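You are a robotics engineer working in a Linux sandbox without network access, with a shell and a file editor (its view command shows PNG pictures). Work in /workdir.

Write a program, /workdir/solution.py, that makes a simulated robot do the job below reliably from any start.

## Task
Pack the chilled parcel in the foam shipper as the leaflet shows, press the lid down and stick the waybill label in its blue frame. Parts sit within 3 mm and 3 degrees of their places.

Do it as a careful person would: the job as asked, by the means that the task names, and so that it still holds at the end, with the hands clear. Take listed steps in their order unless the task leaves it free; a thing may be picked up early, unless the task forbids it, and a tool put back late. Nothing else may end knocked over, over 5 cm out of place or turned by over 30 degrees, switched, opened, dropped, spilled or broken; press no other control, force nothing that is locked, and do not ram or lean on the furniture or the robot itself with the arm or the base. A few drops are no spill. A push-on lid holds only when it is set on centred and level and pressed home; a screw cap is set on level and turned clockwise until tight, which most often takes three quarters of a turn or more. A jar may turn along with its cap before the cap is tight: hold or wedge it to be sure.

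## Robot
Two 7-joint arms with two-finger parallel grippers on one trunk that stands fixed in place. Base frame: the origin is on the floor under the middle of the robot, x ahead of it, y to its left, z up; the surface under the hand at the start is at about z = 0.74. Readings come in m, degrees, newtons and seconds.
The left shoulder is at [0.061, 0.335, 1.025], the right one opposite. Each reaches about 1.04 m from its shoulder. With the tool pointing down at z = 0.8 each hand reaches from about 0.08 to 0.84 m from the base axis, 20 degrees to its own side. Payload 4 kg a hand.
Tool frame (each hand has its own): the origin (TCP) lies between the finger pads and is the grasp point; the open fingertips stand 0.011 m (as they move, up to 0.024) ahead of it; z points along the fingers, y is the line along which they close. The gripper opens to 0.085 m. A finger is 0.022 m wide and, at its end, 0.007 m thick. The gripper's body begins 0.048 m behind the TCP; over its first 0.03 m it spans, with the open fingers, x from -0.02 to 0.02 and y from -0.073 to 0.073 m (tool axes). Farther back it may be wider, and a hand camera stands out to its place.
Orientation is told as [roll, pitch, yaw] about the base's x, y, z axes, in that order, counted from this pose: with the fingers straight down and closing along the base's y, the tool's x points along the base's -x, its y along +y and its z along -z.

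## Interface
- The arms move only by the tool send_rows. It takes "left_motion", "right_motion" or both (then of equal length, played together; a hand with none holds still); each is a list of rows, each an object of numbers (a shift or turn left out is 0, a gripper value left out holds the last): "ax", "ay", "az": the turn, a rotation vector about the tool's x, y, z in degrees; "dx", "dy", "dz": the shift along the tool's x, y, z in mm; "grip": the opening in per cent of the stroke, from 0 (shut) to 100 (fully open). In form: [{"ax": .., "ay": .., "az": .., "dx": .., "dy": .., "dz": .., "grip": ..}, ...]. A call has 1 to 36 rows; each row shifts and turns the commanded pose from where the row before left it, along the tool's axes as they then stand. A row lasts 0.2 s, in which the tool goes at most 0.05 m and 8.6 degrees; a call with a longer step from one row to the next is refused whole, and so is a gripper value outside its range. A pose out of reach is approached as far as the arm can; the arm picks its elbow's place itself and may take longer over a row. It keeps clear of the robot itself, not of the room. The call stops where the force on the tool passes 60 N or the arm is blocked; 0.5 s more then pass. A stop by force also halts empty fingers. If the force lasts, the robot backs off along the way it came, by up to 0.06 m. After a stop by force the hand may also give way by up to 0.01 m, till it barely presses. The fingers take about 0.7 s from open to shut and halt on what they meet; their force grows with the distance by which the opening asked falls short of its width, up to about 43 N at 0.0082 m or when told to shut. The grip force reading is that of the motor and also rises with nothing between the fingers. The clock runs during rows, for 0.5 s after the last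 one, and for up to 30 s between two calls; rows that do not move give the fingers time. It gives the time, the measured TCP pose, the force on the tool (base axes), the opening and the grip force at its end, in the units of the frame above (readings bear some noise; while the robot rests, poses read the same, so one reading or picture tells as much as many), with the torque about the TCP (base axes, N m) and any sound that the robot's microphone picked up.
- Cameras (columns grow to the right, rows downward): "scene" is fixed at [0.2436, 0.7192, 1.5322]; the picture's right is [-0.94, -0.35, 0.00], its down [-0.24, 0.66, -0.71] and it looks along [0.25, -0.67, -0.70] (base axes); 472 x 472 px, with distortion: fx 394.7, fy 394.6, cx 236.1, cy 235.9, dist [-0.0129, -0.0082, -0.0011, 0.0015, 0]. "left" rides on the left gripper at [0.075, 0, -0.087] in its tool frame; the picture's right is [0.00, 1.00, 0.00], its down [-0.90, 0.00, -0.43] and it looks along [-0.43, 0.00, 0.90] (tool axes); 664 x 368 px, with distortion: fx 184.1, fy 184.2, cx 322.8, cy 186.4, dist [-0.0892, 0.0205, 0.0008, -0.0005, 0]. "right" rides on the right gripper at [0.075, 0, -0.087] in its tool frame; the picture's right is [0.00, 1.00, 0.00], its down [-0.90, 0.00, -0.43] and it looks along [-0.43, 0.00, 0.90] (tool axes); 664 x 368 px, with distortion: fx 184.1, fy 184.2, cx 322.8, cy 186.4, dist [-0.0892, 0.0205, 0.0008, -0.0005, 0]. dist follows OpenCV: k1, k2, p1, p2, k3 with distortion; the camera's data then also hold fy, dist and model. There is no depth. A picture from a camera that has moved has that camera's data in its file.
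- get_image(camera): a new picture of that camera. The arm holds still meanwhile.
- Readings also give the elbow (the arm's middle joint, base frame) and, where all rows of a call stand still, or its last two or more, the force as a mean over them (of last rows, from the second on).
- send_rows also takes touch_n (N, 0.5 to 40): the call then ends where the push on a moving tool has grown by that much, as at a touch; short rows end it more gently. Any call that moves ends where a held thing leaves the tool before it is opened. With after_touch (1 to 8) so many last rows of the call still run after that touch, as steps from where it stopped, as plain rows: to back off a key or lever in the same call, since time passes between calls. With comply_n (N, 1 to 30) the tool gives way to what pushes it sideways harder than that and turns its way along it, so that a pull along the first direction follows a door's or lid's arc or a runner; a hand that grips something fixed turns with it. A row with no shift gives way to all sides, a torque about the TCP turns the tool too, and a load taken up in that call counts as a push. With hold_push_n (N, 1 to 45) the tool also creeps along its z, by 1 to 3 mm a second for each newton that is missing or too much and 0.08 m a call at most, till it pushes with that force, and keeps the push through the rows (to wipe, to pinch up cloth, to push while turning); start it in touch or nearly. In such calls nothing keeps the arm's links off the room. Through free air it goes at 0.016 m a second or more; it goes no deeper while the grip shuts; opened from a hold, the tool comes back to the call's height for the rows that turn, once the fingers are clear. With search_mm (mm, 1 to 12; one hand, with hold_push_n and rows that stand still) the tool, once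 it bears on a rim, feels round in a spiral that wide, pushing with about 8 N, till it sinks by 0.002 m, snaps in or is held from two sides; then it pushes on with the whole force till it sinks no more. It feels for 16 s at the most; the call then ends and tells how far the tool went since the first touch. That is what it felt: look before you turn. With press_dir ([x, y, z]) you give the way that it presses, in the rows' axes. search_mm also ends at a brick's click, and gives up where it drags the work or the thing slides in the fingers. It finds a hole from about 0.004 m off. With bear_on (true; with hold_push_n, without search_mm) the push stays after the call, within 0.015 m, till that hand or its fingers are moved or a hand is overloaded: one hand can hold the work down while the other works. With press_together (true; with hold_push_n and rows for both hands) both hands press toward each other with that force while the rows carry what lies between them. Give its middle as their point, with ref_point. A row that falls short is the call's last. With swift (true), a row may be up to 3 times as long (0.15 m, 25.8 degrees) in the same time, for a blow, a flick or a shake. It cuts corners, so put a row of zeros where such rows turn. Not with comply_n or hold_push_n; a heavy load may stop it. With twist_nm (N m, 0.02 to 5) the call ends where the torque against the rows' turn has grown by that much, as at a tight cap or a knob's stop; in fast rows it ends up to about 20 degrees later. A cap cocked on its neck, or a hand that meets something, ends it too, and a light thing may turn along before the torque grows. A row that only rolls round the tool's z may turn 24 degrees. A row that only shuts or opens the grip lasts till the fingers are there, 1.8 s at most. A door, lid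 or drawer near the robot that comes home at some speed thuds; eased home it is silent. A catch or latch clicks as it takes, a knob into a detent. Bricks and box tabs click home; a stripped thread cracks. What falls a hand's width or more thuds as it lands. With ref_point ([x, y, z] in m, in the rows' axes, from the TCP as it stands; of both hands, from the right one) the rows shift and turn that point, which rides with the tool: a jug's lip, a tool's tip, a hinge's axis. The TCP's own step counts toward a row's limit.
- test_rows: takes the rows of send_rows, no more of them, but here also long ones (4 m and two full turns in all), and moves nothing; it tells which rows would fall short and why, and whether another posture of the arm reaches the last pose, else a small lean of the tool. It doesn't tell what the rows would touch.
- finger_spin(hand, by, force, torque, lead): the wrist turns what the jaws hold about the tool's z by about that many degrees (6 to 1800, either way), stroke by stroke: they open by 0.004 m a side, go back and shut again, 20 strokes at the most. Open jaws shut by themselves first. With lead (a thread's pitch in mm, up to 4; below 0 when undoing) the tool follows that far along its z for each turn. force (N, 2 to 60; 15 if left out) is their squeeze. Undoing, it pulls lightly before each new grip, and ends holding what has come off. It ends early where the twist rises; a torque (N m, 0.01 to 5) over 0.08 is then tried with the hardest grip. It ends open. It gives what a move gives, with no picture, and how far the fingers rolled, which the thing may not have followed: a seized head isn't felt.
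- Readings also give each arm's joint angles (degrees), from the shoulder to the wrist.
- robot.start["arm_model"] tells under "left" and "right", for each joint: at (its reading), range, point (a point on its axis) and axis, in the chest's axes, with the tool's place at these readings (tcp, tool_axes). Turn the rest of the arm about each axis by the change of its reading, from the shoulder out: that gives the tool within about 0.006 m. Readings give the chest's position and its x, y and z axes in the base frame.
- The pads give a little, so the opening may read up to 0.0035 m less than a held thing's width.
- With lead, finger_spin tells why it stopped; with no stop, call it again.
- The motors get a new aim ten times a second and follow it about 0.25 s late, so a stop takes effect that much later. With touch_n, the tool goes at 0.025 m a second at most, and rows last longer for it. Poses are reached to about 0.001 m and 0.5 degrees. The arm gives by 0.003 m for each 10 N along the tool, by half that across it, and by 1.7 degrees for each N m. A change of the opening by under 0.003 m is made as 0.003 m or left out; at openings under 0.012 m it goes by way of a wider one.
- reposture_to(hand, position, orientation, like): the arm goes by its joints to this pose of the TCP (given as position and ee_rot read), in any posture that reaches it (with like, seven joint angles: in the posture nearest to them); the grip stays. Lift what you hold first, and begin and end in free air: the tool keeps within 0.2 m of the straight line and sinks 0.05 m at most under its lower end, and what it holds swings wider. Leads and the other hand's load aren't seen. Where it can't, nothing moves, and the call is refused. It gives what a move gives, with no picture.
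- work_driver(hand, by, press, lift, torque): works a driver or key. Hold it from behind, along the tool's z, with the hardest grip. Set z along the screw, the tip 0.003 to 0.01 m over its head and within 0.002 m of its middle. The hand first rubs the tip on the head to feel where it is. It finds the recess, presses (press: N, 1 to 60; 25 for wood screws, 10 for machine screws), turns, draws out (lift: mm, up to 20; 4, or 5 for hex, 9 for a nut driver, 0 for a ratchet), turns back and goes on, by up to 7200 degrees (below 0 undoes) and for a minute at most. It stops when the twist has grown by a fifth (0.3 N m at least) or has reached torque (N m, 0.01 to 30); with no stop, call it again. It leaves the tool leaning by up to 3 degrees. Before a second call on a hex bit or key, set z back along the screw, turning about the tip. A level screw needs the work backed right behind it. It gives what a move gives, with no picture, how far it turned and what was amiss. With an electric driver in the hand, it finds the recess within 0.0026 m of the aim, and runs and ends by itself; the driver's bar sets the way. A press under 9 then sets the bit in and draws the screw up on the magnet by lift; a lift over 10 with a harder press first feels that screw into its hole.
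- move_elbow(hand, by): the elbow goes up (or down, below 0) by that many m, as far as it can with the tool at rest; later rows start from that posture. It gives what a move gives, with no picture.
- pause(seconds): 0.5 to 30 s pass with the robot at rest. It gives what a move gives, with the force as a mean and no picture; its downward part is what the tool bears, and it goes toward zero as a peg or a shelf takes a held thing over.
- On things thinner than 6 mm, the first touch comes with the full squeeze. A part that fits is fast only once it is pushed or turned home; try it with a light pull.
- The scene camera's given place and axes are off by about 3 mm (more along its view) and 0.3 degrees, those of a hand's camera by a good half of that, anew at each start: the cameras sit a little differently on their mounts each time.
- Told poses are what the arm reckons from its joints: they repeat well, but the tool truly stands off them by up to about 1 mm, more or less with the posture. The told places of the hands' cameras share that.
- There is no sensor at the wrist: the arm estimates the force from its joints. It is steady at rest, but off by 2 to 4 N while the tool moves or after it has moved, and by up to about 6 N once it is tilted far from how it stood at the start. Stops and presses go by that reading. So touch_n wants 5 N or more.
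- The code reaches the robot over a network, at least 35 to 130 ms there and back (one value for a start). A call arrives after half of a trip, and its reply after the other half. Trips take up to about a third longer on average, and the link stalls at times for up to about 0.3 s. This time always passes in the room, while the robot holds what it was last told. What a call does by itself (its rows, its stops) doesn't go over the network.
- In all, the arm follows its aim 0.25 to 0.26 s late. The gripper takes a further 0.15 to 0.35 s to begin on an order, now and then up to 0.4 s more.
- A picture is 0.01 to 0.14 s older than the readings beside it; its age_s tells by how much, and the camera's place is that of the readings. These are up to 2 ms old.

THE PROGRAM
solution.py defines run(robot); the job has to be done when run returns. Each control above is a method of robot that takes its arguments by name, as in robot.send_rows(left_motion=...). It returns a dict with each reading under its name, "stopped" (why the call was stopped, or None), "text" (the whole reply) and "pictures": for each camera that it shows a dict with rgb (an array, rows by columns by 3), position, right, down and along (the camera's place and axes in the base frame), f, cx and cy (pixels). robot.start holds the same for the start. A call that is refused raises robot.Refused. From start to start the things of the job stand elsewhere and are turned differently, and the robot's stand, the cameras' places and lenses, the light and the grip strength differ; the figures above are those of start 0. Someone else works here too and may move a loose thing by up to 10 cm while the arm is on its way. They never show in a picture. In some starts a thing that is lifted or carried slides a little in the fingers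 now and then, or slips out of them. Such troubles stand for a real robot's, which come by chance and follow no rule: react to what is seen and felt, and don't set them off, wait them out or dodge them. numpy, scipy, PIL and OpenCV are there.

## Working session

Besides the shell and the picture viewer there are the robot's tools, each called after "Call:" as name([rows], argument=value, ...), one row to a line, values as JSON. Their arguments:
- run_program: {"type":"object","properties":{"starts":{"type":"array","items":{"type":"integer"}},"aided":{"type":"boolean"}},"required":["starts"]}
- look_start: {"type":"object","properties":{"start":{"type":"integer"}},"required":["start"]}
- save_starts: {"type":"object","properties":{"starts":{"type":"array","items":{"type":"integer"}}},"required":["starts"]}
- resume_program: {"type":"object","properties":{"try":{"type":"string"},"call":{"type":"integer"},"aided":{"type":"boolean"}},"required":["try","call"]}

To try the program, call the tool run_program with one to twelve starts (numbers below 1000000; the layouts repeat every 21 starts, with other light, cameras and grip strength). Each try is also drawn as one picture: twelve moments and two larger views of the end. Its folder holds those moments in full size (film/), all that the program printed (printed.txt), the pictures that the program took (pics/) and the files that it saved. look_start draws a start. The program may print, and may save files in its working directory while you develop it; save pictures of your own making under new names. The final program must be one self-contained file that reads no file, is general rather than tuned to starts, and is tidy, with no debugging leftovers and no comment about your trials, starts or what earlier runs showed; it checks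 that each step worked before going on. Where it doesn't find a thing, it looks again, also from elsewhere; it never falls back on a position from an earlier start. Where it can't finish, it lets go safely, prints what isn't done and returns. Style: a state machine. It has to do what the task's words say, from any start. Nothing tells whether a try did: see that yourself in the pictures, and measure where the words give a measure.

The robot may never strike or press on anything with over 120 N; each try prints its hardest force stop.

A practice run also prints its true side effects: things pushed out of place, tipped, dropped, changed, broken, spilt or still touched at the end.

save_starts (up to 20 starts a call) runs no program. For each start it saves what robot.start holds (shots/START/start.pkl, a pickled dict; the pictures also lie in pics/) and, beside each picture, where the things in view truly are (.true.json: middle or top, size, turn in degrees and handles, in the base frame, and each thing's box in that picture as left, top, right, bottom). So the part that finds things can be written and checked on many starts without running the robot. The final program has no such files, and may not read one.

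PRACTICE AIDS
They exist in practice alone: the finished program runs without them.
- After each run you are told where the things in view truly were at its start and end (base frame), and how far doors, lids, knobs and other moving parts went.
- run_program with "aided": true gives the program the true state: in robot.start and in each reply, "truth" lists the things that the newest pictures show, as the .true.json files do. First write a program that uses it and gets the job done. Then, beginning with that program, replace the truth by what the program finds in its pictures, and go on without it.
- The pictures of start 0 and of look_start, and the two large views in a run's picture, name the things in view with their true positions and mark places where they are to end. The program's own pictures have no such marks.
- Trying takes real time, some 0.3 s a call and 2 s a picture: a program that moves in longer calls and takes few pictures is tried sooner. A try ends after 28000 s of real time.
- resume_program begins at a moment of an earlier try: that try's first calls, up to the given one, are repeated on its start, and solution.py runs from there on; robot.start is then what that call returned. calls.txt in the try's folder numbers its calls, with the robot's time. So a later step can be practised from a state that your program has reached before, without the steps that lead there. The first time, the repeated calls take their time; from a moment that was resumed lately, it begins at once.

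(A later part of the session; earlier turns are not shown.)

Call:
run_program(starts=[126,128,109,110,119,120,121,122,124,125,135,139])

```text
start 126: the program ran to its end; ended at 624 s after 405 calls; force stops 0; side effects: none; picture: runs/098_start126/film.png
truly, at the start (base frame, m): foam shipper middle [0.571, -0.093, 0.771], turned -91.0 degrees; long divider middle [0.763, -0.07, 0.767], turned -90.0 degrees; short divider middle [0.725, -0.07, 0.767], turned -90.0 degrees; short divider middle [0.687, -0.07, 0.767], turned -90.0 degrees; chilli sauce bottle middle [0.387, -0.196, 0.779], turned 24.0 degrees; honey bottle middle [0.439, -0.112, 0.779], turned 86.0 degrees; chilli sauce bottle middle [0.592, -0.333, 0.779], turned -156.0 degrees; chilli sauce bottle middle [0.525, -0.457, 0.779], turned -10.0 degrees; honey bottle middle [0.638, -0.454, 0.779], turned 58.0 degrees; chilli sauce bottle middle [0.37, -0.359, 0.779], turned 145.0 degrees; ice brick middle [0.799, 0.25, 0.774], turned 16.0 degrees; ice brick middle [0.568, 0.326, 0.774], turned -56.0 degrees; ice brick middle [0.422, 0.388, 0.774], turned -174.0 degrees; ice brick middle [0.88, 0.264, 0.774], turned 146.0 degrees; foam lid middle [0.575, 0.169, 0.777], turned -1.0 degrees; waybill label middle [0.731, -0.323, 0.815], turned -104.0 degrees
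truly, at the end (base frame, m): foam shipper middle [0.575, -0.091, 0.771], turned -91.0 degrees; foam lid middle [0.575, -0.09, 0.831], turned -91.0 degrees; waybill label middle [0.576, -0.091, 0.85], turned -1.0 degrees; code plate middle [0.475, 0.57, 0.763], turned -90.0 degrees; post cap middle [0.355, 0.539, 0.747], turned -90.0 degrees; post cap middle [0.355, 0.595, 0.747], turned -90.0 degrees; shelf divider middle [0.59, 0.542, 0.768], turned -90.0 degrees; print head middle [0.555, -0.6, 0.765], turned -90.0 degrees; platen roller middle [0.495, -0.62, 0.755], turned -90.0 degrees; shelf divider middle [0.59, 0.582, 0.768], turned -90.0 degrees; post cap middle [0.355, 0.651, 0.747], turned -90.0 degrees; shelf divider middle [0.59, 0.622, 0.768], turned -90.0 degrees; roll cover middle [0.66, -0.595, 0.785], turned -90.0 degrees; shelf divider middle [0.59, 0.662, 0.768], turned -90.0 degrees; label feeder middle [0.748, -0.327, 0.777], turned -104.0 degrees
The parcel is packed, shut and labelled.

start 128: the program ran to its end; ended at 611 s after 410 calls; force stops 0; side effects: none; picture: runs/098_start128/film.png
truly, at the start (base frame, m): foam shipper middle [0.561, 0.026, 0.771], turned -87.0 degrees; long divider middle [0.763, 0.03, 0.767], turned -90.0 degrees; short divider middle [0.725, 0.03, 0.767], turned -90.0 degrees; short divider middle [0.687, 0.03, 0.767], turned -90.0 degrees; chilli sauce bottle middle [0.422, 0.01, 0.779], turned -167.0 degrees; honey bottle middle [0.737, -0.107, 0.779], turned 84.0 degrees; chilli sauce bottle middle [0.339, -0.149, 0.779], turned -109.0 degrees; chilli sauce bottle middle [0.596, -0.3, 0.779], turned 48.0 degrees; honey bottle middle [0.382, -0.304, 0.779], turned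 31.0 degrees; chilli sauce bottle middle [0.56, -0.178, 0.779], turned 51.0 degrees; ice brick middle [0.282, 0.392, 0.774], turned 115.0 degrees; ice brick middle [0.372, 0.167, 0.774], turned -54.0 degrees; ice brick middle [0.621, 0.412, 0.774], turned -106.0 degrees; ice brick middle [0.832, 0.371, 0.774], turned 43.0 degrees; foam lid middle [0.639, 0.281, 0.777], turned 0.0 degrees; waybill label middle [0.739, -0.231, 0.815], turned -89.0 degrees
truly, at the end (base frame, m): foam shipper middle [0.564, 0.027, 0.771], turned -87.0 degrees; foam lid middle [0.565, 0.028, 0.831], turned -87.0 degrees; waybill label middle [0.564, 0.028, 0.85], turned 3.0 degrees; platen roller middle [0.494, -0.52, 0.755], turned -90.0 degrees; print head middle [0.555, -0.5, 0.765], turned -90.0 degrees; post cap middle [0.355, 0.639, 0.747], turned -90.0 degrees; roll cover middle [0.66, -0.495, 0.785], turned -90.0 degrees; shelf divider middle [0.59, 0.642, 0.768], turned -90.0 degrees; shelf divider middle [0.59, 0.682, 0.768], turned -90.0 degrees; printer body middle [0.605, -0.723, 0.775], turned -90.0 degrees
carry: the ice brick has slipped out
The parcel is packed, shut and labelled.

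start 109: the program ran to its end; ended at 601 s after 397 calls; force stops 0; side effects: none; picture: runs/098_start109/film.png
truly, at the start (base frame, m): foam shipper middle [0.556, 0.034, 0.771], turned -90.0 degrees; long divider middle [0.763, 0.03, 0.767], turned -90.0 degrees; short divider middle [0.725, 0.03, 0.767], turned -90.0 degrees; short divider middle [0.687, 0.03, 0.767], turned -90.0 degrees; chilli sauce bottle middle [0.476, -0.171, 0.779], turned 139.0 degrees; honey bottle middle [0.595, -0.167, 0.779], turned -62.0 degrees; chilli sauce bottle middle [0.764, -0.368, 0.779], turned 108.0 degrees; chilli sauce bottle middle [0.347, -0.011, 0.779], turned 45.0 degrees; honey bottle middle [0.388, -0.228, 0.779], turned 58.0 degrees; chilli sauce bottle middle [0.668, -0.373, 0.779], turned 86.0 degrees; ice brick middle [0.417, 0.197, 0.774], turned 110.0 degrees; ice brick middle [0.564, 0.443, 0.774], turned -126.0 degrees; ice brick middle [0.451, 0.461, 0.774], turned 117.0 degrees; ice brick middle [0.699, 0.431, 0.774], turned 29.0 degrees; foam lid middle [0.633, 0.271, 0.777], turned -1.0 degrees; waybill label middle [0.737, -0.217, 0.815], turned -88.0 degrees
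truly, at the end (base frame, m): foam shipper middle [0.56, 0.035, 0.771], turned -90.0 degrees; foam lid middle [0.561, 0.036, 0.831], turned -90.0 degrees; waybill label middle [0.561, 0.034, 0.85], turned 0.0 degrees; platen roller middle [0.495, -0.52, 0.755], turned -90.0 degrees; print head middle [0.555, -0.5, 0.765], turned -90.0 degrees; roll cover middle [0.66, -0.495, 0.785], turned -90.0 degrees; post cap middle [0.355, 0.639, 0.747], turned -90.0 degrees; code plate middle [0.475, 0.67, 0.763], turned -90.0 degrees; shelf divider middle [0.59, 0.642, 0.768], turned -90.0 degrees; shelf divider middle [0.59, 0.682, 0.768], turned -90.0 degrees; shelf divider middle [0.59, 0.722, 0.768], turned -90.0 degrees; printer body middle [0.605, -0.723, 0.775], turned -90.0 degrees
The parcel is packed, shut and labelled.

start 110: the program ran to its end; ended at 768 s after 481 calls; force stops 0; side effects: none; picture: runs/098_start110/film.png
truly, at the start (base frame, m): foam shipper middle [0.539, -0.027, 0.771], turned -95.0 degrees; long divider middle [0.763, -0.02, 0.767], turned -90.0 degrees; short divider middle [0.725, -0.02, 0.767], turned -90.0 degrees; short divider middle [0.687, -0.02, 0.767], turned -90.0 degrees; chilli sauce bottle middle [0.53, -0.254, 0.779], turned -171.0 degrees; honey bottle middle [0.381, -0.045, 0.779], turned 51.0 degrees; chilli sauce bottle middle [0.696, -0.179, 0.779], turned 72.0 degrees; chilli sauce bottle middle [0.419, -0.22, 0.779], turned 85.0 degrees; honey bottle middle [0.475, -0.345, 0.779], turned -64.0 degrees; chilli sauce bottle middle [0.572, -0.337, 0.779], turned 145.0 degrees; ice brick middle [0.566, 0.359, 0.774], turned -4.0 degrees; ice brick middle [0.518, 0.388, 0.774],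 turned 166.0 degrees; ice brick middle [0.797, 0.378, 0.774], turned -60.0 degrees; ice brick middle [0.663, 0.412, 0.774], turned -3.0 degrees; foam lid middle [0.594, 0.226, 0.777], turned 2.0 degrees; waybill label middle [0.711, -0.316, 0.815], turned -105.0 degrees
truly, at the end (base frame, m): foam shipper middle [0.543, -0.026, 0.771], turned -95.0 degrees; foam lid middle [0.543, -0.026, 0.831], turned -95.0 degrees; waybill label middle [0.543, -0.026, 0.85], turned -5.0 degrees; platen roller middle [0.495, -0.57, 0.755], turned -90.0 degrees; print head middle [0.555, -0.55, 0.765], turned -90.0 degrees; post cap middle [0.355, 0.589, 0.747], turned -90.0 degrees; shelf divider middle [0.59, 0.592, 0.768], turned -90.0 degrees; roll cover middle [0.66, -0.545, 0.785], turned -90.0 degrees; shelf divider middle [0.59, 0.632, 0.768], turned -90.0 degrees; shelf divider middle [0.59, 0.672, 0.768], turned -90.0 degrees; shelf divider middle [0.59, 0.712, 0.768], turned -90.0 degrees; label feeder middle [0.728, -0.32, 0.777], turned -105.0 degrees; shelf divider middle [0.59, 0.752, 0.768], turned -90.0 degrees
carry: the right arm was stopped on its way
carry: the right arm was stopped on its way
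The parcel is packed, shut and labelled.

start 119: the program ran to its end; ended at 604 s after 394 calls; force stops 0; side effects: none; picture: runs/098_start119/film.png
truly, at the start (base frame, m): foam shipper middle [0.505, -0.103, 0.771], turned -91.0 degrees; long divider middle [0.813, -0.12, 0.767], turned -90.0 degrees; short divider middle [0.775, -0.12, 0.767], turned -90.0 degrees; short divider middle [0.737, -0.12, 0.767], turned -90.0 degrees; chilli sauce bottle middle [0.398, -0.418, 0.779], turned -79.0 degrees; honey bottle middle [0.625, -0.316, 0.779], turned -178.0 degrees; chilli sauce bottle middle [0.674, -0.22, 0.779], turned 89.0 degrees; chilli sauce bottle middle [0.831, -0.525, 0.779], turned -141.0 degrees; honey bottle middle [0.654, -0.414, 0.779], turned -18.0 degrees; chilli sauce bottle middle [0.416, -0.31, 0.779], turned 7.0 degrees; ice brick middle [0.526, 0.354, 0.774], turned -40.0 degrees; ice brick middle [0.742, 0.287, 0.774], turned -109.0 degrees; ice brick middle [0.491, 0.219, 0.774], turned -132.0 degrees; ice brick middle [0.614, 0.292, 0.774], turned 164.0 degrees; foam lid middle [0.688, 0.155, 0.777], turned 1.0 degrees; waybill label middle [0.768, -0.39, 0.815], turned -90.0 degrees
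truly, at the end (base frame, m): foam shipper middle [0.507, -0.102, 0.771], turned -91.0 degrees; foam lid middle [0.508, -0.102, 0.831], turned -91.0 degrees; waybill label middle [0.508, -0.104, 0.85], turned -1.0 degrees; post cap middle [0.405, 0.489, 0.747], turned -90.0 degrees; code plate middle [0.525, 0.52, 0.763], turned -90.0 degrees; post cap middle [0.405, 0.545, 0.747], turned -90.0 degrees; post cap middle [0.405, 0.601, 0.747], turned -90.0 degrees; shelf divider middle [0.64, 0.492, 0.768], turned -90.0 degrees; shelf divider middle [0.64, 0.532, 0.768], turned -90.0 degrees; shelf divider middle [0.64, 0.572, 0.768], turned -90.0 degrees; platen roller middle [0.545, -0.67, 0.755], turned -90.0 degrees; print head middle [0.605, -0.65, 0.765], turned -90.0 degrees; roll cover middle [0.71, -0.645, 0.785], turned -90.0 degrees; label feeder middle [0.786, -0.39, 0.777], turned -90.0 degrees
The parcel is packed, shut and labelled.

start 120: the program ran to its end; ended at 644 s after 400 calls; force stops 0; side effects: none; picture: runs/098_start120/film.png
truly, at the start (base frame, m): foam shipper middle [0.585, 0.022, 0.771], turned -88.0 degrees; long divider middle [0.763, 0.03, 0.767], turned -90.0 degrees; short divider middle [0.725, 0.03, 0.767], turned -90.0 degrees; short divider middle [0.687, 0.03, 0.767], turned -90.0 degrees; chilli sauce bottle middle [0.49, -0.202, 0.779], turned 11.0 degrees; honey bottle middle [0.604, -0.249, 0.779], turned 67.0 degrees; chilli sauce bottle middle [0.721, -0.134, 0.779], turned 110.0 degrees; chilli sauce bottle middle [0.659, -0.364, 0.779], turned -160.0 degrees; honey bottle middle [0.39, -0.375, 0.779], turned -58.0 degrees; chilli sauce bottle middle [0.411, -0.047, 0.779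], turned -165.0 degrees; ice brick middle [0.364, 0.378, 0.774], turned 128.0 degrees; ice brick middle [0.685, 0.423, 0.774], turned 123.0 degrees; ice brick middle [0.341, 0.248, 0.774], turned 114.0 degrees; ice brick middle [0.605, 0.408, 0.774], turned 10.0 degrees; foam lid middle [0.617, 0.276, 0.777], turned -2.0 degrees; waybill label middle [0.778, -0.258, 0.815], turned -98.0 degrees
truly, at the end (base frame, m): foam shipper middle [0.589, 0.023, 0.771], turned -88.0 degrees; foam lid middle [0.589, 0.023, 0.831], turned -88.0 degrees; waybill label middle [0.589, 0.022, 0.85], turned 2.0 degrees; platen roller middle [0.494, -0.52, 0.755], turned -90.0 degrees; print head middle [0.555, -0.5, 0.765], turned -90.0 degrees; post cap middle [0.355, 0.639, 0.747], turned -90.0 degrees; roll cover middle [0.66, -0.495, 0.785], turned -90.0 degrees; code plate middle [0.475, 0.67, 0.763], turned -90.0 degrees; shelf divider middle [0.59, 0.642, 0.768], turned -90.0 degrees; post cap middle [0.355, 0.695, 0.747], turned -90.0 degrees; shelf divider middle [0.59, 0.682, 0.768], turned -90.0 degrees; shelf divider middle [0.59, 0.722, 0.768], turned -90.0 degrees; post cap middle [0.355, 0.751, 0.747], turned -90.0 degrees; code plate middle [0.475, 0.774, 0.763], turned -90.0 degrees; printer body middle [0.605, -0.723, 0.775], turned -90.0 degrees; shelf divider middle [0.59, 0.762, 0.768], turned -90.0 degrees
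The parcel is packed, shut and labelled.

start 121: the program ran to its end; ended at 606 s after 388 calls; force stops 0; side effects: none; picture: runs/098_start121/film.png
truly, at the start (base frame, m): foam shipper middle [0.578, -0.131, 0.771], turned -91.0 degrees; long divider middle [0.763, -0.12, 0.767], turned -90.0 degrees; short divider middle [0.725, -0.12, 0.767], turned -90.0 degrees; short divider middle [0.687, -0.12, 0.767], turned -90.0 degrees; chilli sauce bottle middle [0.402, -0.106, 0.779], turned -34.0 degrees; honey bottle middle [0.396, -0.235, 0.779], turned 81.0 degrees; chilli sauce bottle middle [0.601, -0.393, 0.779], turned 74.0 degrees; chilli sauce bottle middle [0.493, -0.413, 0.779], turned 28.0 degrees; honey bottle middle [0.401, -0.422, 0.779], turned 109.0 degrees; chilli sauce bottle middle [0.445, -0.327, 0.779], turned -91.0 degrees; ice brick middle [0.531, 0.281, 0.774], turned 69.0 degrees; ice brick middle [0.727, 0.296, 0.774], turned -129.0 degrees; ice brick middle [0.445, 0.291, 0.774], turned -108.0 degrees; ice brick middle [0.418, 0.036, 0.774], turned 68.0 degrees; foam lid middle [0.621, 0.142, 0.777], turned 7.0 degrees; waybill label middle [0.729, -0.404, 0.815], turned -93.0 degrees
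truly, at the end (base frame, m): foam shipper middle [0.582, -0.129, 0.771], turned -91.0 degrees; foam lid middle [0.582, -0.129, 0.831], turned -91.0 degrees; waybill label middle [0.583, -0.13, 0.85], turned -1.0 degrees; code plate middle [0.475, 0.52, 0.763], turned -90.0 degrees; post cap middle [0.355, 0.489, 0.747], turned -90.0 degrees; post cap middle [0.355, 0.545, 0.747], turned -90.0 degrees; shelf divider middle [0.59, 0.492, 0.768], turned -90.0 degrees; shelf divider middle [0.59, 0.532, 0.768], turned -90.0 degrees; post cap middle [0.355, 0.601, 0.747], turned -90.0 degrees; shelf divider middle [0.59, 0.572, 0.768], turned -90.0 degrees; shelf divider middle [0.59, 0.612, 0.768], turned -90.0 degrees; print head middle [0.555, -0.65, 0.765], turned -90.0 degrees; platen roller middle [0.495, -0.67, 0.755], turned -90.0 degrees; shelf divider middle [0.59, 0.652, 0.768], turned -90.0 degrees; roll cover middle [0.66, -0.645, 0.785], turned -90.0 degrees; label feeder middle [0.747, -0.405, 0.777], turned -93.0 degrees
The parcel is packed, shut and labelled.

start 122: the program ran to its end; ended at 669 s after 456 calls; force stops 0; side effects: none; picture: runs/098_start122/film.png
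truly, at the start (base frame, m): foam shipper middle [0.56, 0.039, 0.771], turned -90.0 degrees; long divider middle [0.763, 0.03, 0.767], turned -90.0 degrees; short divider middle [0.725, 0.03, 0.767], turned -90.0 degrees; short divider middle [0.687, 0.03, 0.767], turned -90.0 degrees; chilli sauce bottle middle [0.82, -0.355, 0.779], turned -18.0 degrees; honey bottle middle [0.491, -0.213, 0.779], turned -82.0 degrees; chilli sauce bottle middle [0.41, -0.133, 0.779], turned -147.0 degrees; chilli sauce bottle middle [0.366, -0.329, 0.779], turned -45.0 degrees; honey bottle middle [0.584, -0.179, 0.779], turned 76.0 degrees; chilli sauce bottle middle [0.602, -0.364, 0.779], turned 113.0 degrees; ice brick middle [0.371, 0.121, 0.774], turned 21.0 degrees; ice brick middle [0.617, 0.398, 0.774], turned 116.0 degrees; ice brick middle [0.82, 0.329, 0.774], turned 35.0 degrees; ice brick middle [0.428, 0.413, 0.774], turned 18.0 degrees; foam lid middle [0.62, 0.278, 0.777], turned 0.0 degrees; waybill label middle [0.735, -0.246, 0.815], turned -88.0 degrees
truly, at the end (base frame, m): foam shipper middle [0.564, 0.039, 0.771], turned -90.0 degrees; foam lid middle [0.565, 0.04, 0.831], turned -90.0 degrees; waybill label middle [0.564, 0.04, 0.85], turned 0.0 degrees; platen roller middle [0.494, -0.52, 0.755], turned -90.0 degrees; print head middle [0.555, -0.5, 0.765], turned -90.0 degrees; post cap middle [0.355, 0.639, 0.747], turned -90.0 degrees; roll cover middle [0.66, -0.495, 0.785], turned -90.0 degrees; printer body middle [0.605, -0.723, 0.775], turned -90.0 degrees
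insert: the long divider doesn't go in
carry: the chilli sauce bottle has slipped out
carry: the right arm was stopped on its way
approach: the chilli sauce bottle isn't where it was
The parcel is packed, shut and labelled.

start 124: the program ran to its end; ended at 770 s after 501 calls; force stops 0; side effects: none; picture: runs/098_start124/film.png
truly, at the start (base frame, m): foam shipper middle [0.629, -0.02, 0.771], turned -89.0 degrees; long divider middle [0.813, -0.02, 0.767], turned -90.0 degrees; short divider middle [0.775, -0.02, 0.767], turned -90.0 degrees; short divider middle [0.737, -0.02, 0.767], turned -90.0 degrees; chilli sauce bottle middle [0.763, -0.212, 0.779], turned 133.0 degrees; honey bottle middle [0.611, -0.223, 0.779], turned -120.0 degrees; chilli sauce bottle middle [0.417, -0.145, 0.779], turned -76.0 degrees; chilli sauce bottle middle [0.476, -0.371, 0.779], turned -131.0 degrees; honey bottle middle [0.463, -0.289, 0.779], turned 86.0 degrees; chilli sauce bottle middle [0.45, 0.007, 0.779], turned 18.0 degrees; ice brick middle [0.519, 0.365, 0.774], turned 78.0 degrees; ice brick middle [0.357, 0.192, 0.774], turned 25.0 degrees; ice brick middle [0.682, 0.386, 0.774], turned 50.0 degrees; ice brick middle [0.765, 0.355, 0.774], turned -3.0 degrees; foam lid middle [0.667, 0.226, 0.777], turned 2.0 degrees; waybill label middle [0.729, -0.34, 0.815], turned -109.0 degrees
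truly, at the end (base frame, m): foam shipper middle [0.632, -0.018, 0.771], turned -89.0 degrees; foam lid middle [0.633, -0.018, 0.831], turned -89.0 degrees; waybill label middle [0.633, -0.018, 0.85], turned 1.0 degrees; post cap middle [0.405, 0.589, 0.747], turned -90.0 degrees; platen roller middle [0.544, -0.57, 0.755], turned -90.0 degrees; code plate middle [0.525, 0.62, 0.763], turned -90.0 degrees; print head middle [0.605, -0.55, 0.765], turned -90.0 degrees; post cap middle [0.405, 0.645, 0.747], turned -90.0 degrees; shelf divider middle [0.64, 0.592, 0.768], turned -90.0 degrees; post cap middle [0.405, 0.701, 0.747], turned -90.0 degrees; shelf divider middle [0.64, 0.632, 0.768], turned -90.0 degrees; roll cover middle [0.71, -0.545, 0.785], turned -90.0 degrees; code plate middle [0.525, 0.724, 0.763], turned -90.0 degrees; shelf divider middle [0.64, 0.672, 0.768], turned -90.0 degrees; label feeder middle [0.746, -0.346, 0.777], turned -109.0 degrees; shelf divider middle [0.64, 0.712, 0.768], turned -90.0 degrees
carry: the right arm was stopped on its way
carry: the left arm was stopped on its way
The parcel is packed, shut and labelled.

start 125: the program ran to its end; ended at 602 s after 398 calls; force stops 0; side effects: none; picture: runs/098_start125/film.png
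truly, at the start (base frame, m): foam shipper middle [0.618, -0.038, 0.771], turned -98.0 degrees; long divider middle [0.813, -0.02, 0.767], turned -90.0 degrees; short divider middle [0.775, -0.02, 0.767], turned -90.0 degrees; short divider middle [0.737, -0.02, 0.767], turned -90.0 degrees; chilli sauce bottle middle [0.472, -0.069, 0.779], turned -14.0 degrees; honey bottle middle [0.591, -0.236, 0.779], turned -107.0 degrees; chilli sauce bottle middle [0.361, -0.22, 0.779], turned -90.0 degrees; chilli sauce bottle middle [0.626, -0.334, 0.779], turned 99.0 degrees; honey bottle middle [0.743, -0.421, 0.779], turned -20.0 degrees; chilli sauce bottle middle [0.327, -0.307, 0.779], turned 42.0 degrees; ice brick middle [0.409, 0.101, 0.774], turned 161.0 degrees; ice brick middle [0.544, 0.4, 0.774], turned 91.0 degrees; ice brick middle [0.75, 0.368, 0.774], turned 73.0 degrees; ice brick middle [0.644, 0.376, 0.774], turned -3.0 degrees; foam lid middle [0.634, 0.233, 0.777], turned -3.0 degrees; waybill label middle [0.774, -0.287, 0.815], turned -91.0 degrees
truly, at the end (base frame, m): foam shipper middle [0.622, -0.035, 0.771], turned -98.0 degrees; foam lid middle [0.622, -0.035, 0.831], turned -98.0 degrees; waybill label middle [0.622, -0.035, 0.85], turned -8.0 degrees; platen roller middle [0.545, -0.57, 0.755], turned -90.0 degrees; print head middle [0.605, -0.55, 0.765], turned -90.0 degrees; shelf divider middle [0.64, 0.592, 0.768], turned -90.0 degrees; shelf divider middle [0.64, 0.632, 0.768], turned -90.0 degrees; roll cover middle [0.71, -0.545, 0.785], turned -90.0 degrees
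The parcel is packed, shut and labelled.

start 135: the program ran to its end; ended at 643 s after 399 calls; force stops 0; side effects: none; picture: runs/098_start135/film.png
truly, at the start (base frame, m): foam shipper middle [0.397, -0.002, 0.771], turned 4.0 degrees; long divider middle [0.763, -0.02, 0.767], turned -90.0 degrees; short divider middle [0.725, -0.02, 0.767], turned -90.0 degrees; short divider middle [0.687, -0.02, 0.767], turned -90.0 degrees; chilli sauce bottle middle [0.34, -0.158, 0.779], turned 86.0 degrees; honey bottle middle [0.607, -0.15, 0.779], turned -146.0 degrees; chilli sauce bottle middle [0.609, -0.4, 0.779], turned -125.0 degrees; chilli sauce bottle middle [0.46, -0.381, 0.779], turned -177.0 degrees; honey bottle middle [0.512, -0.234, 0.779], turned 153.0 degrees; chilli sauce bottle middle [0.459, -0.143, 0.779], turned -68.0 degrees; ice brick middle [0.385, 0.226, 0.774], turned 61.0 degrees; ice brick middle [0.713, 0.382, 0.774], turned -1.0 degrees; ice brick middle [0.646, 0.362, 0.774], turned -121.0 degrees; ice brick middle [0.848, 0.337, 0.774], turned -26.0 degrees; foam lid middle [0.603, 0.227, 0.777], turned -8.0 degrees; waybill label middle [0.731, -0.292, 0.815], turned -89.0 degrees
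truly, at the end (base frame, m): foam shipper middle [0.4, -0.002, 0.771], turned 4.0 degrees; foam lid middle [0.4, -0.001, 0.831], turned 4.0 degrees; waybill label middle [0.401, -0.001, 0.85], turned 94.0 degrees; platen roller middle [0.495, -0.57, 0.755], turned -90.0 degrees; print head middle [0.555, -0.55, 0.765], turned -90.0 degrees; post cap middle [0.355, 0.589, 0.747], turned -90.0 degrees; shelf divider middle [0.59, 0.592, 0.768], turned -90.0 degrees; post cap middle [0.355, 0.645, 0.747], turned -90.0 degrees; roll cover middle [0.66, -0.545, 0.785], turned -90.0 degrees; shelf divider middle [0.59, 0.632, 0.768], turned -90.0 degrees; shelf divider middle [0.59, 0.672, 0.768], turned -90.0 degrees; shelf divider middle [0.59, 0.712, 0.768], turned -90.0 degrees; shelf divider middle [0.59, 0.752, 0.768], turned -90.0 degrees; label feeder middle [0.749, -0.292, 0.777], turned -89.0 degrees
insert: the ice brick doesn't go in
The parcel is packed, shut and labelled.

start 139: the program ran to its end; ended at 706 s after 456 calls; force stops 0; side effects: none; picture: runs/098_start139/film.png
truly, at the start (base frame, m): foam shipper middle [0.579, -0.067, 0.771], turned 85.0 degrees; long divider middle [0.763, -0.07, 0.767], turned -90.0 degrees; short divider middle [0.725, -0.07, 0.767], turned -90.0 degrees; short divider middle [0.687, -0.07, 0.767], turned -90.0 degrees; chilli sauce bottle middle [0.427, -0.178, 0.779], turned 118.0 degrees; honey bottle middle [0.295, -0.296, 0.779], turned 106.0 degrees; chilli sauce bottle middle [0.524, -0.349, 0.779], turned 13.0 degrees; chilli sauce bottle middle [0.603, -0.365, 0.779], turned 15.0 degrees; honey bottle middle [0.375, -0.505, 0.779], turned -151.0 degrees; chilli sauce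 bottle middle [0.619, -0.274, 0.779], turned -178.0 degrees; ice brick middle [0.759, 0.308, 0.774], turned -58.0 degrees; ice brick middle [0.87, 0.249, 0.774], turned 100.0 degrees; ice brick middle [0.683, 0.326, 0.774], turned -80.0 degrees; ice brick middle [0.596, 0.335, 0.774], turned -22.0 degrees; foam lid middle [0.573, 0.197, 0.777], turned 1.0 degrees; waybill label middle [0.723, -0.392, 0.815], turned -91.0 degrees
truly, at the end (base frame, m): foam shipper middle [0.584, -0.065, 0.771], turned 85.0 degrees; foam lid middle [0.585, -0.064, 0.831], turned -95.0 degrees; waybill label middle [0.585, -0.065, 0.85], turned -5.0 degrees; code plate middle [0.475, 0.57, 0.763], turned -90.0 degrees; post cap middle [0.355, 0.539, 0.747], turned -90.0 degrees; post cap middle [0.355, 0.595, 0.747], turned -90.0 degrees; shelf divider middle [0.59, 0.542, 0.768], turned -90.0 degrees; print head middle [0.555, -0.6, 0.765], turned -90.0 degrees; platen roller middle [0.495, -0.62, 0.755], turned -90.0 degrees; shelf divider middle [0.59, 0.582, 0.768], turned -90.0 degrees; post cap middle [0.355, 0.651, 0.747], turned -90.0 degrees; code plate middle [0.475, 0.674, 0.763], turned -90.0 degrees; shelf divider middle [0.59, 0.622, 0.768], turned -90.0 degrees; roll cover middle [0.66, -0.595, 0.785], turned -90.0 degrees; shelf divider middle [0.59, 0.662, 0.768], turned -90.0 degrees; shelf divider middle [0.59, 0.702, 0.768], turned -90.0 degrees
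carry: the right arm was stopped on its way
carry: the honey bottle has slipped out
The parcel is packed, shut and labelled.
```

```bash
cd /workdir/dev; cat t57.py; python3 t57.py 098 126:0.575,-0.091,-91 128:0.564,0.027,-87 109:0.56,0.035,-90 110:0.543,-0.026,-95 119:0.507,-0.102,-91 120:0.589,0.023,-88 121:0.582,-0.129,-91 122:0.564,0.039,-90 124:0.632,-0.018,-89 125:0.622,-0.035,-98 135:0.4,-0.002,4 139:0.584,-0.065,85
```

```text
# t57.py RUNPREFIX start:x,y,yaw ... : last view of the open, packed shipper and last view of the lid
from t46 import *
pre=sys.argv[1]; A=[];B=[]
def crop(v,pose,z,size=(400,270)):
    xs=np.linspace(-0.16,0.16,size[0]); ys=np.linspace(0.108,-0.108,size[1])
    P=pose.at(np.stack(np.meshgrid(xs,ys,[z]),-1)[:,:,0]); uv=v.project(P).astype(np.float32)
    return cv2.remap(np.clip(v.rgb,0,255).astype(np.uint8),uv[...,0],uv[...,1],cv2.INTER_CUBIC)
for a in sys.argv[2:]:
    s,p=a.split(':'); x,y,yaw=map(float,p.split(',')); run=f'{pre}_start{s}'; pose=Pose.flat(x,y,TABLE,yaw)
    names=[os.path.basename(f)[:-5] for f in sorted(glob.glob(f'/workdir/runs/{run}/pics/*.json')) if '000_' not in f]
    best=None
    for n in names:
        v=View(pic(run,n))
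        if apart(v.camera,pose)>0.2 or not v.sees(pose.at(slab(SHIPPER_HALF,0.06,0.06))).all(): continue
        im=crop(v,pose,0.075).astype(int); blue=(im[...,2]-im[...,0]>45)
        q=[blue[r,c].mean() for r in (slice(60,130),slice(140,210)) for c in (slice(30,100),slice(300,370))]
        red=((im[...,0]-im[...,1])>45)[60:210,80:320].mean()
        if min(q)>0.08 and red>0.03 and (best is None or int(n[:3])-int(best[0][:3])>0 and min(q)>best[2]-0.1 and apart(v.camera,pose)<best[3]+0.02): best=(n,v,min(q),apart(v.camera,pose))
    for L,(n,v),z in ((A,best[:2] if best else (names[0],View(pic(run,names[0]))),0.075),(B,(names[-1],View(pic(run,names[-1]))),LEDGE+LID_TOP)):
        im=np.ascontiguousarray(crop(v,pose,z)[...,::-1]); cv2.putText(im,f'{s} {n}',(3,14),0,0.5,(0,255,255)); L.append(im)
for L,name in ((A,'open'),(B,'shut')):
    while len(L)%4: L.append(0*L[0])
    cv2.imwrite(f'/workdir/v/{name}.png',np.vstack([np.hstack(L[i:i+4]) for i in range(0,len(L),4)]))
```

View /workdir/v/open.png

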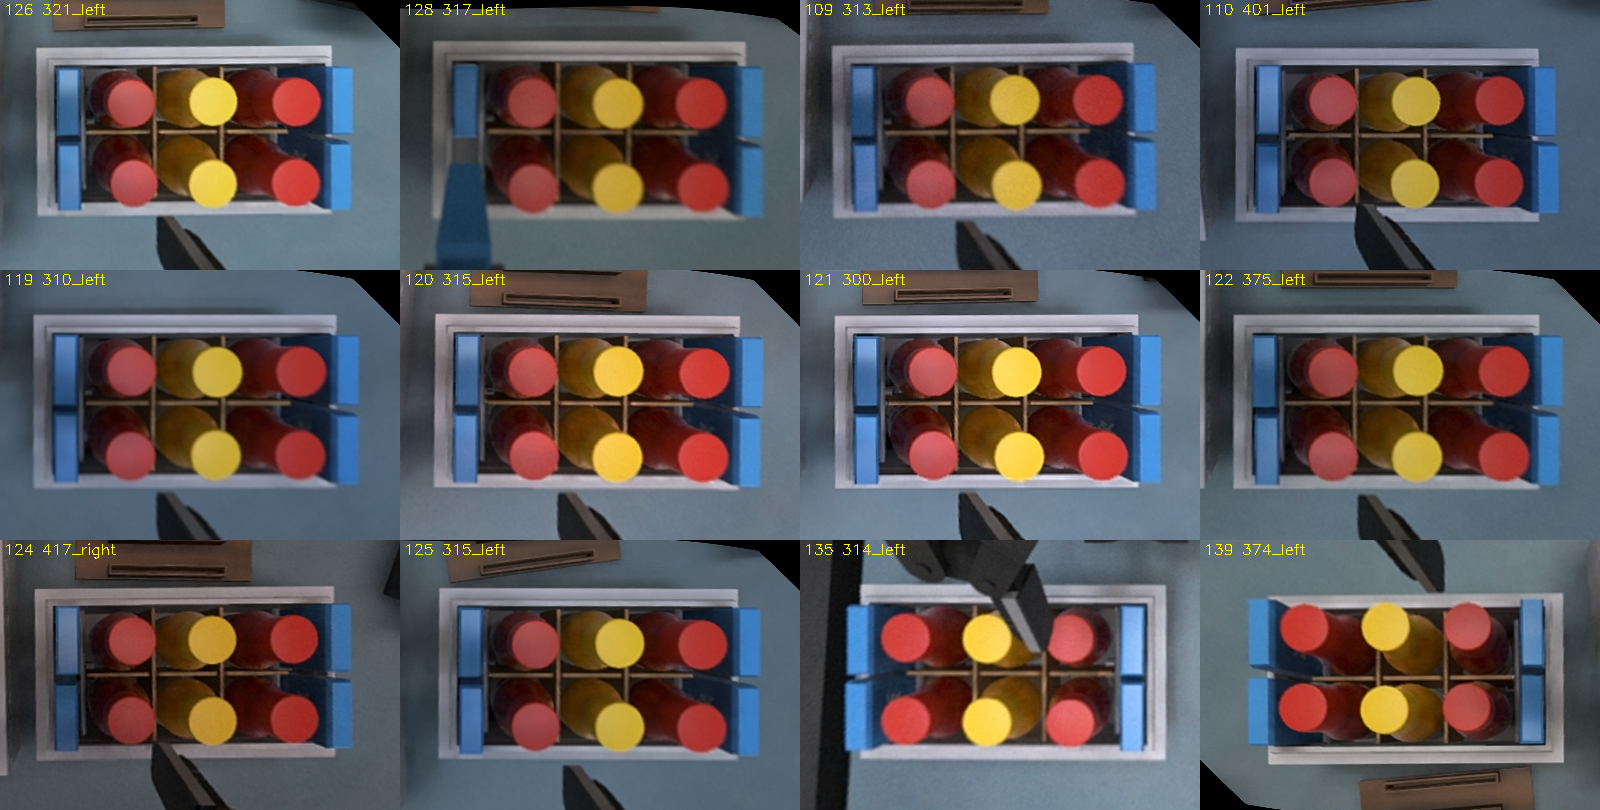

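View /workdir/v/shut.png

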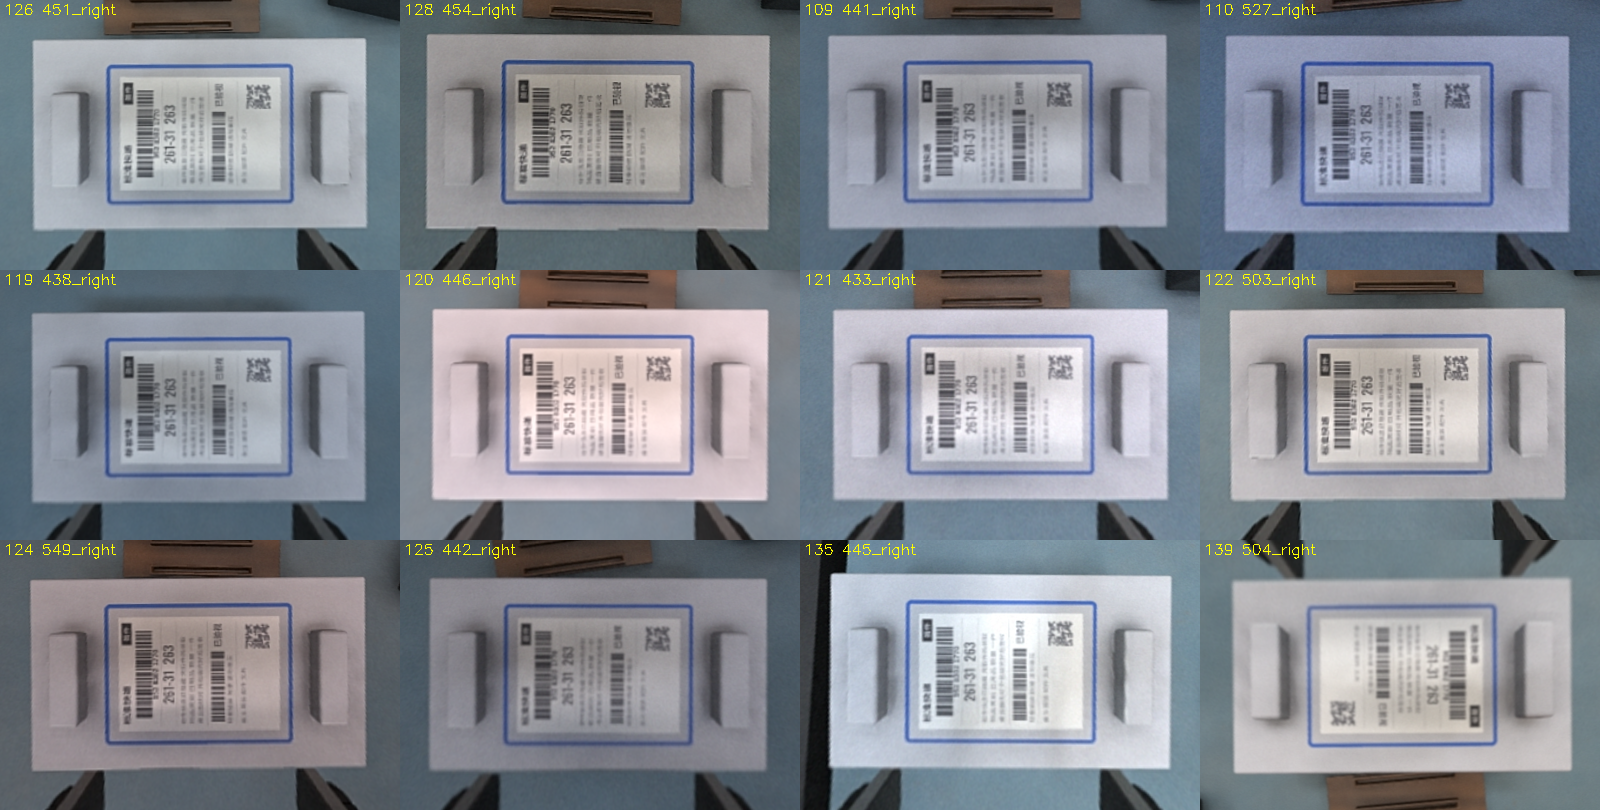

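```bash
cd /workdir/runs; ls 098_start128/pics/*.png | sed 's/.*\///' | tr '\n' ' '; echo; head -3 098_start110/calls.txt | cut -c1-250; for s in 128 110 122 124 135 139; do echo "== $s"; grep -n -i -E "left the|slip|thud|leaves|blocked|sound|heard" 098_start$s/calls.txt | cut -c1-220 | head -8; done; ls 098_start128
```

```text
000_left.png 000_right.png 000_scene.png 006_right.png 010_right.png 013_right.png 017_right.png 020_right.png 024_right.png 030_left.png 033_left.png 037_left.png 040_left.png 044_left.png 047_left.png 051_left.png 060_left.png 068_left.png 071_left.png 080_left.png 089_left.png 092_left.png 102_left.png 109_left.png 115_right.png 125_right.png 134_right.png 137_right.png 146_right.png 153_right.png 156_right.png 164_right.png 171_right.png 174_right.png 182_right.png 189_right.png 192_right.png 195_right.png 204_right.png 211_right.png 214_right.png 222_right.png 228_right.png 232_right.png 239_right.png 247_right.png 252_left.png 263_left.png 266_left.png 269_left.png 272_left.png 280_left.png 289_left.png 292_left.png 299_left.png 306_left.png 309_left.png 317_left.png 325_left.png 328_left.png 339_left.png 348_left.png 363_left.png 368_right.png 377_right.png 380_left.png 384_left.png 386_left.png 389_left.png 451_right.png 454_right.png 
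1 0.1 s test_rows
2 5.5 s send_rows
3 5.6 s test_rows
== 128
== 110
== 122
== 124
== 135
== 139
calls.txt
film
film.png
pics
printed.txt
solution.py
```

```bash
cd /workdir/runs; python3 - <<'E'
import cv2,numpy as np
r='098_start128/pics/'
ims=[]
for n in ('252_left','263_left','272_left','280_left','325_left','328_left'):
    im=cv2.imread(r+n+'.png'); cv2.putText(im,n,(3,14),0,0.5,(0,255,255)); ims.append(im)
cv2.imwrite('/workdir/v/c128.png',np.vstack([np.hstack(ims[i:i+2]) for i in (0,2,4)]))
E
for s in 110 122 124 135 139; do echo "== $s"; ls 098_start$s/pics/*.png | sed 's/.*\///; s/_left.png/l/; s/_right.png/r/' | tr '\n' ' '; echo; done
```

```text
== 110
000l 000r 000_scene.png 006r 010r 013r 017r 020r 024r 030l 033l 037l 040l 044l 047l 054r 062r 070r 074r 087r 090r 093r 097r 100r 104r 108r 117r 124r 134r 137r 140r 144r 147r 150r 177r 182l 190l 193l 202l 209l 214r 223r 231r 235r 246r 249r 252r 256r 263r 270r 273r 281r 288r 291r 299r 306r 309r 318r 324r 329l 339l 346l 350l 358l 366l 370l 377l 384l 387l 395l 401l 405l 413l 422l 437l 442r 451r 454l 458l 460l 462l 524r 527r 
== 122
000l 000r 000_scene.png 006r 010r 013r 017r 020r 024r 030l 033l 037l 040l 044l 047l 051l 061l 073r 079l 089l 093l 101l 109l 112l 120l 129l 134r 145r 152r 155r 163r 171r 174r 182r 189r 192r 203r 206r 209r 212r 224r 227r 230r 234r 239r 242r 245r 248r 256r 263r 266r 275r 282r 285r 294r 301r 304r 312r 319r 324l 334l 340l 343l 351l 357l 361l 369l 375l 379l 387l 397l 412l 417r 426r 429l 433l 435l 437l 500r 503r 
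== 124
000l 000r 000_scene.png 006l 010l 013l 017l 020l 024l 030r 033r 037r 040r 044r 047r 051r 061r 070r 074r 084r 092r 096r 104r 113r 116r 126r 133r 136r 144r 151r 155r 164r 171r 174r 182r 190r 193r 201r 208r 211r 220r 228r 232r 244r 247r 250r 253r 256r 259r 273l 280l 283l 292l 300l 303l 310l 317l 320l 332l 335l 338l 341l 344l 347l 353r 356r 359r 364l 367l 370l 374l 377l 380l 383l 386l 389l 411r 417r 423l 433l 443l 461r 464r 473r 476l 480l 482l 484l 546r 549r 
== 135
000l 000r 000_scene.png 006r 010r 013r 017r 020r 024r 030l 033l 037l 040l 044l 047l 054r 062r 072r 075r 085r 094r 098r 108r 115r 119r 127r 134r 137r 145r 152r 156r 164r 172r 175r 183r 192r 195r 204r 211r 214r 222r 228r 235l 242l 249l 252l 260l 266l 269l 278l 285l 288l 298l 307l 314l 317l 326l 338l 353l 358r 368r 371l 375l 377l 379l 442r 445r 
== 139
000l 000r 000_scene.png 006r 010r 013r 017r 021r 024r 030l 034l 037l 041l 045l 048l 055r 063r 073r 076r 087r 098r 102r 111r 120r 123r 137r 140r 145r 150r 158r 165r 168r 179r 182r 186r 189r 197r 203r 207r 214r 221r 224r 227r 235r 242r 245r 253r 260r 263r 271r 277r 283l 290l 298l 302l 309l 317l 320l 329l 336l 339l 356l 360l 367l 374l 377l 386l 397l 415r 418r 427r 430l 435l 437l 439l 501r 504r 
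```

View /workdir/v/c128.png

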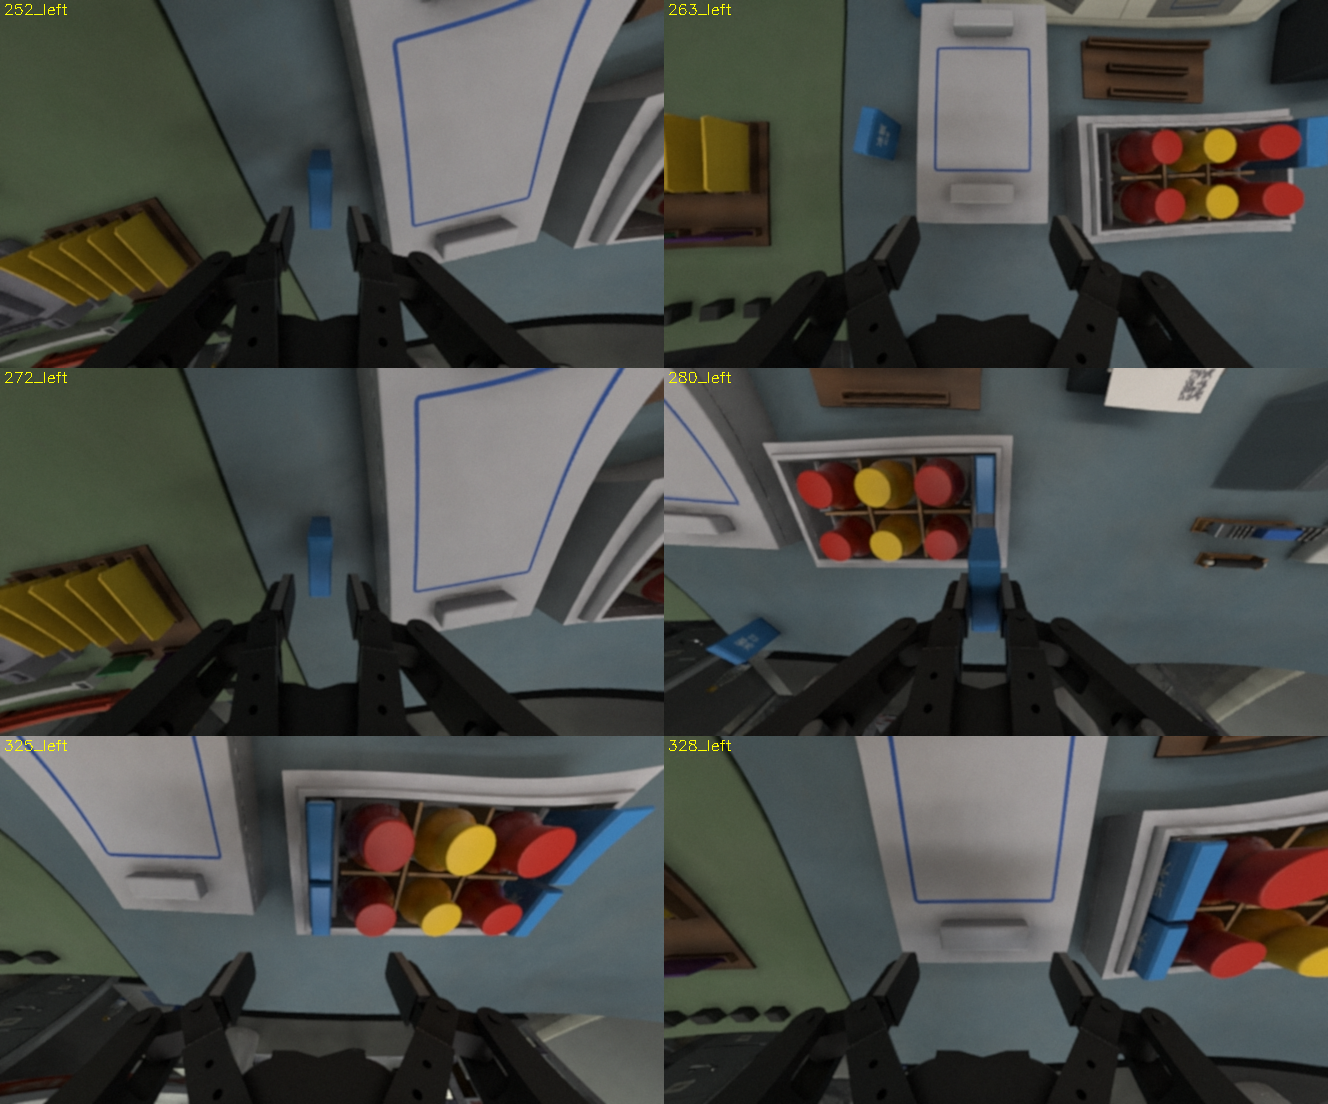

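```bash
cd /workdir/runs; python3 - <<'E'
import cv2,numpy as np
L=[('110','087r'),('110','100r'),('110','134r'),('110','147r'),('110','246r'),('122','061l'),('122','073r'),('122','206r'),('122','227r'),('122','242r'),('124','247r'),('124','256r'),('124','335l'),('124','344l'),('124','386l'),('139','137r'),('139','140r'),('139','182r'),('139','356l'),('135','307l')]
ims=[]
for s,n in L:
    im=cv2.imread(f'098_start{s}/pics/{n[:3]}_{"left" if n[3]=="l" else "right"}.png'); im=cv2.resize(im,None,fx=0.62,fy=0.62,interpolation=cv2.INTER_AREA); cv2.putText(im,s+' '+n,(3,14),0,0.5,(0,255,255)); ims.append(im)
cv2.imwrite('/workdir/v/slips.png',np.vstack([np.hstack(ims[i:i+4]) for i in range(0,20,4)]))
E
```

```text
(no output)
```

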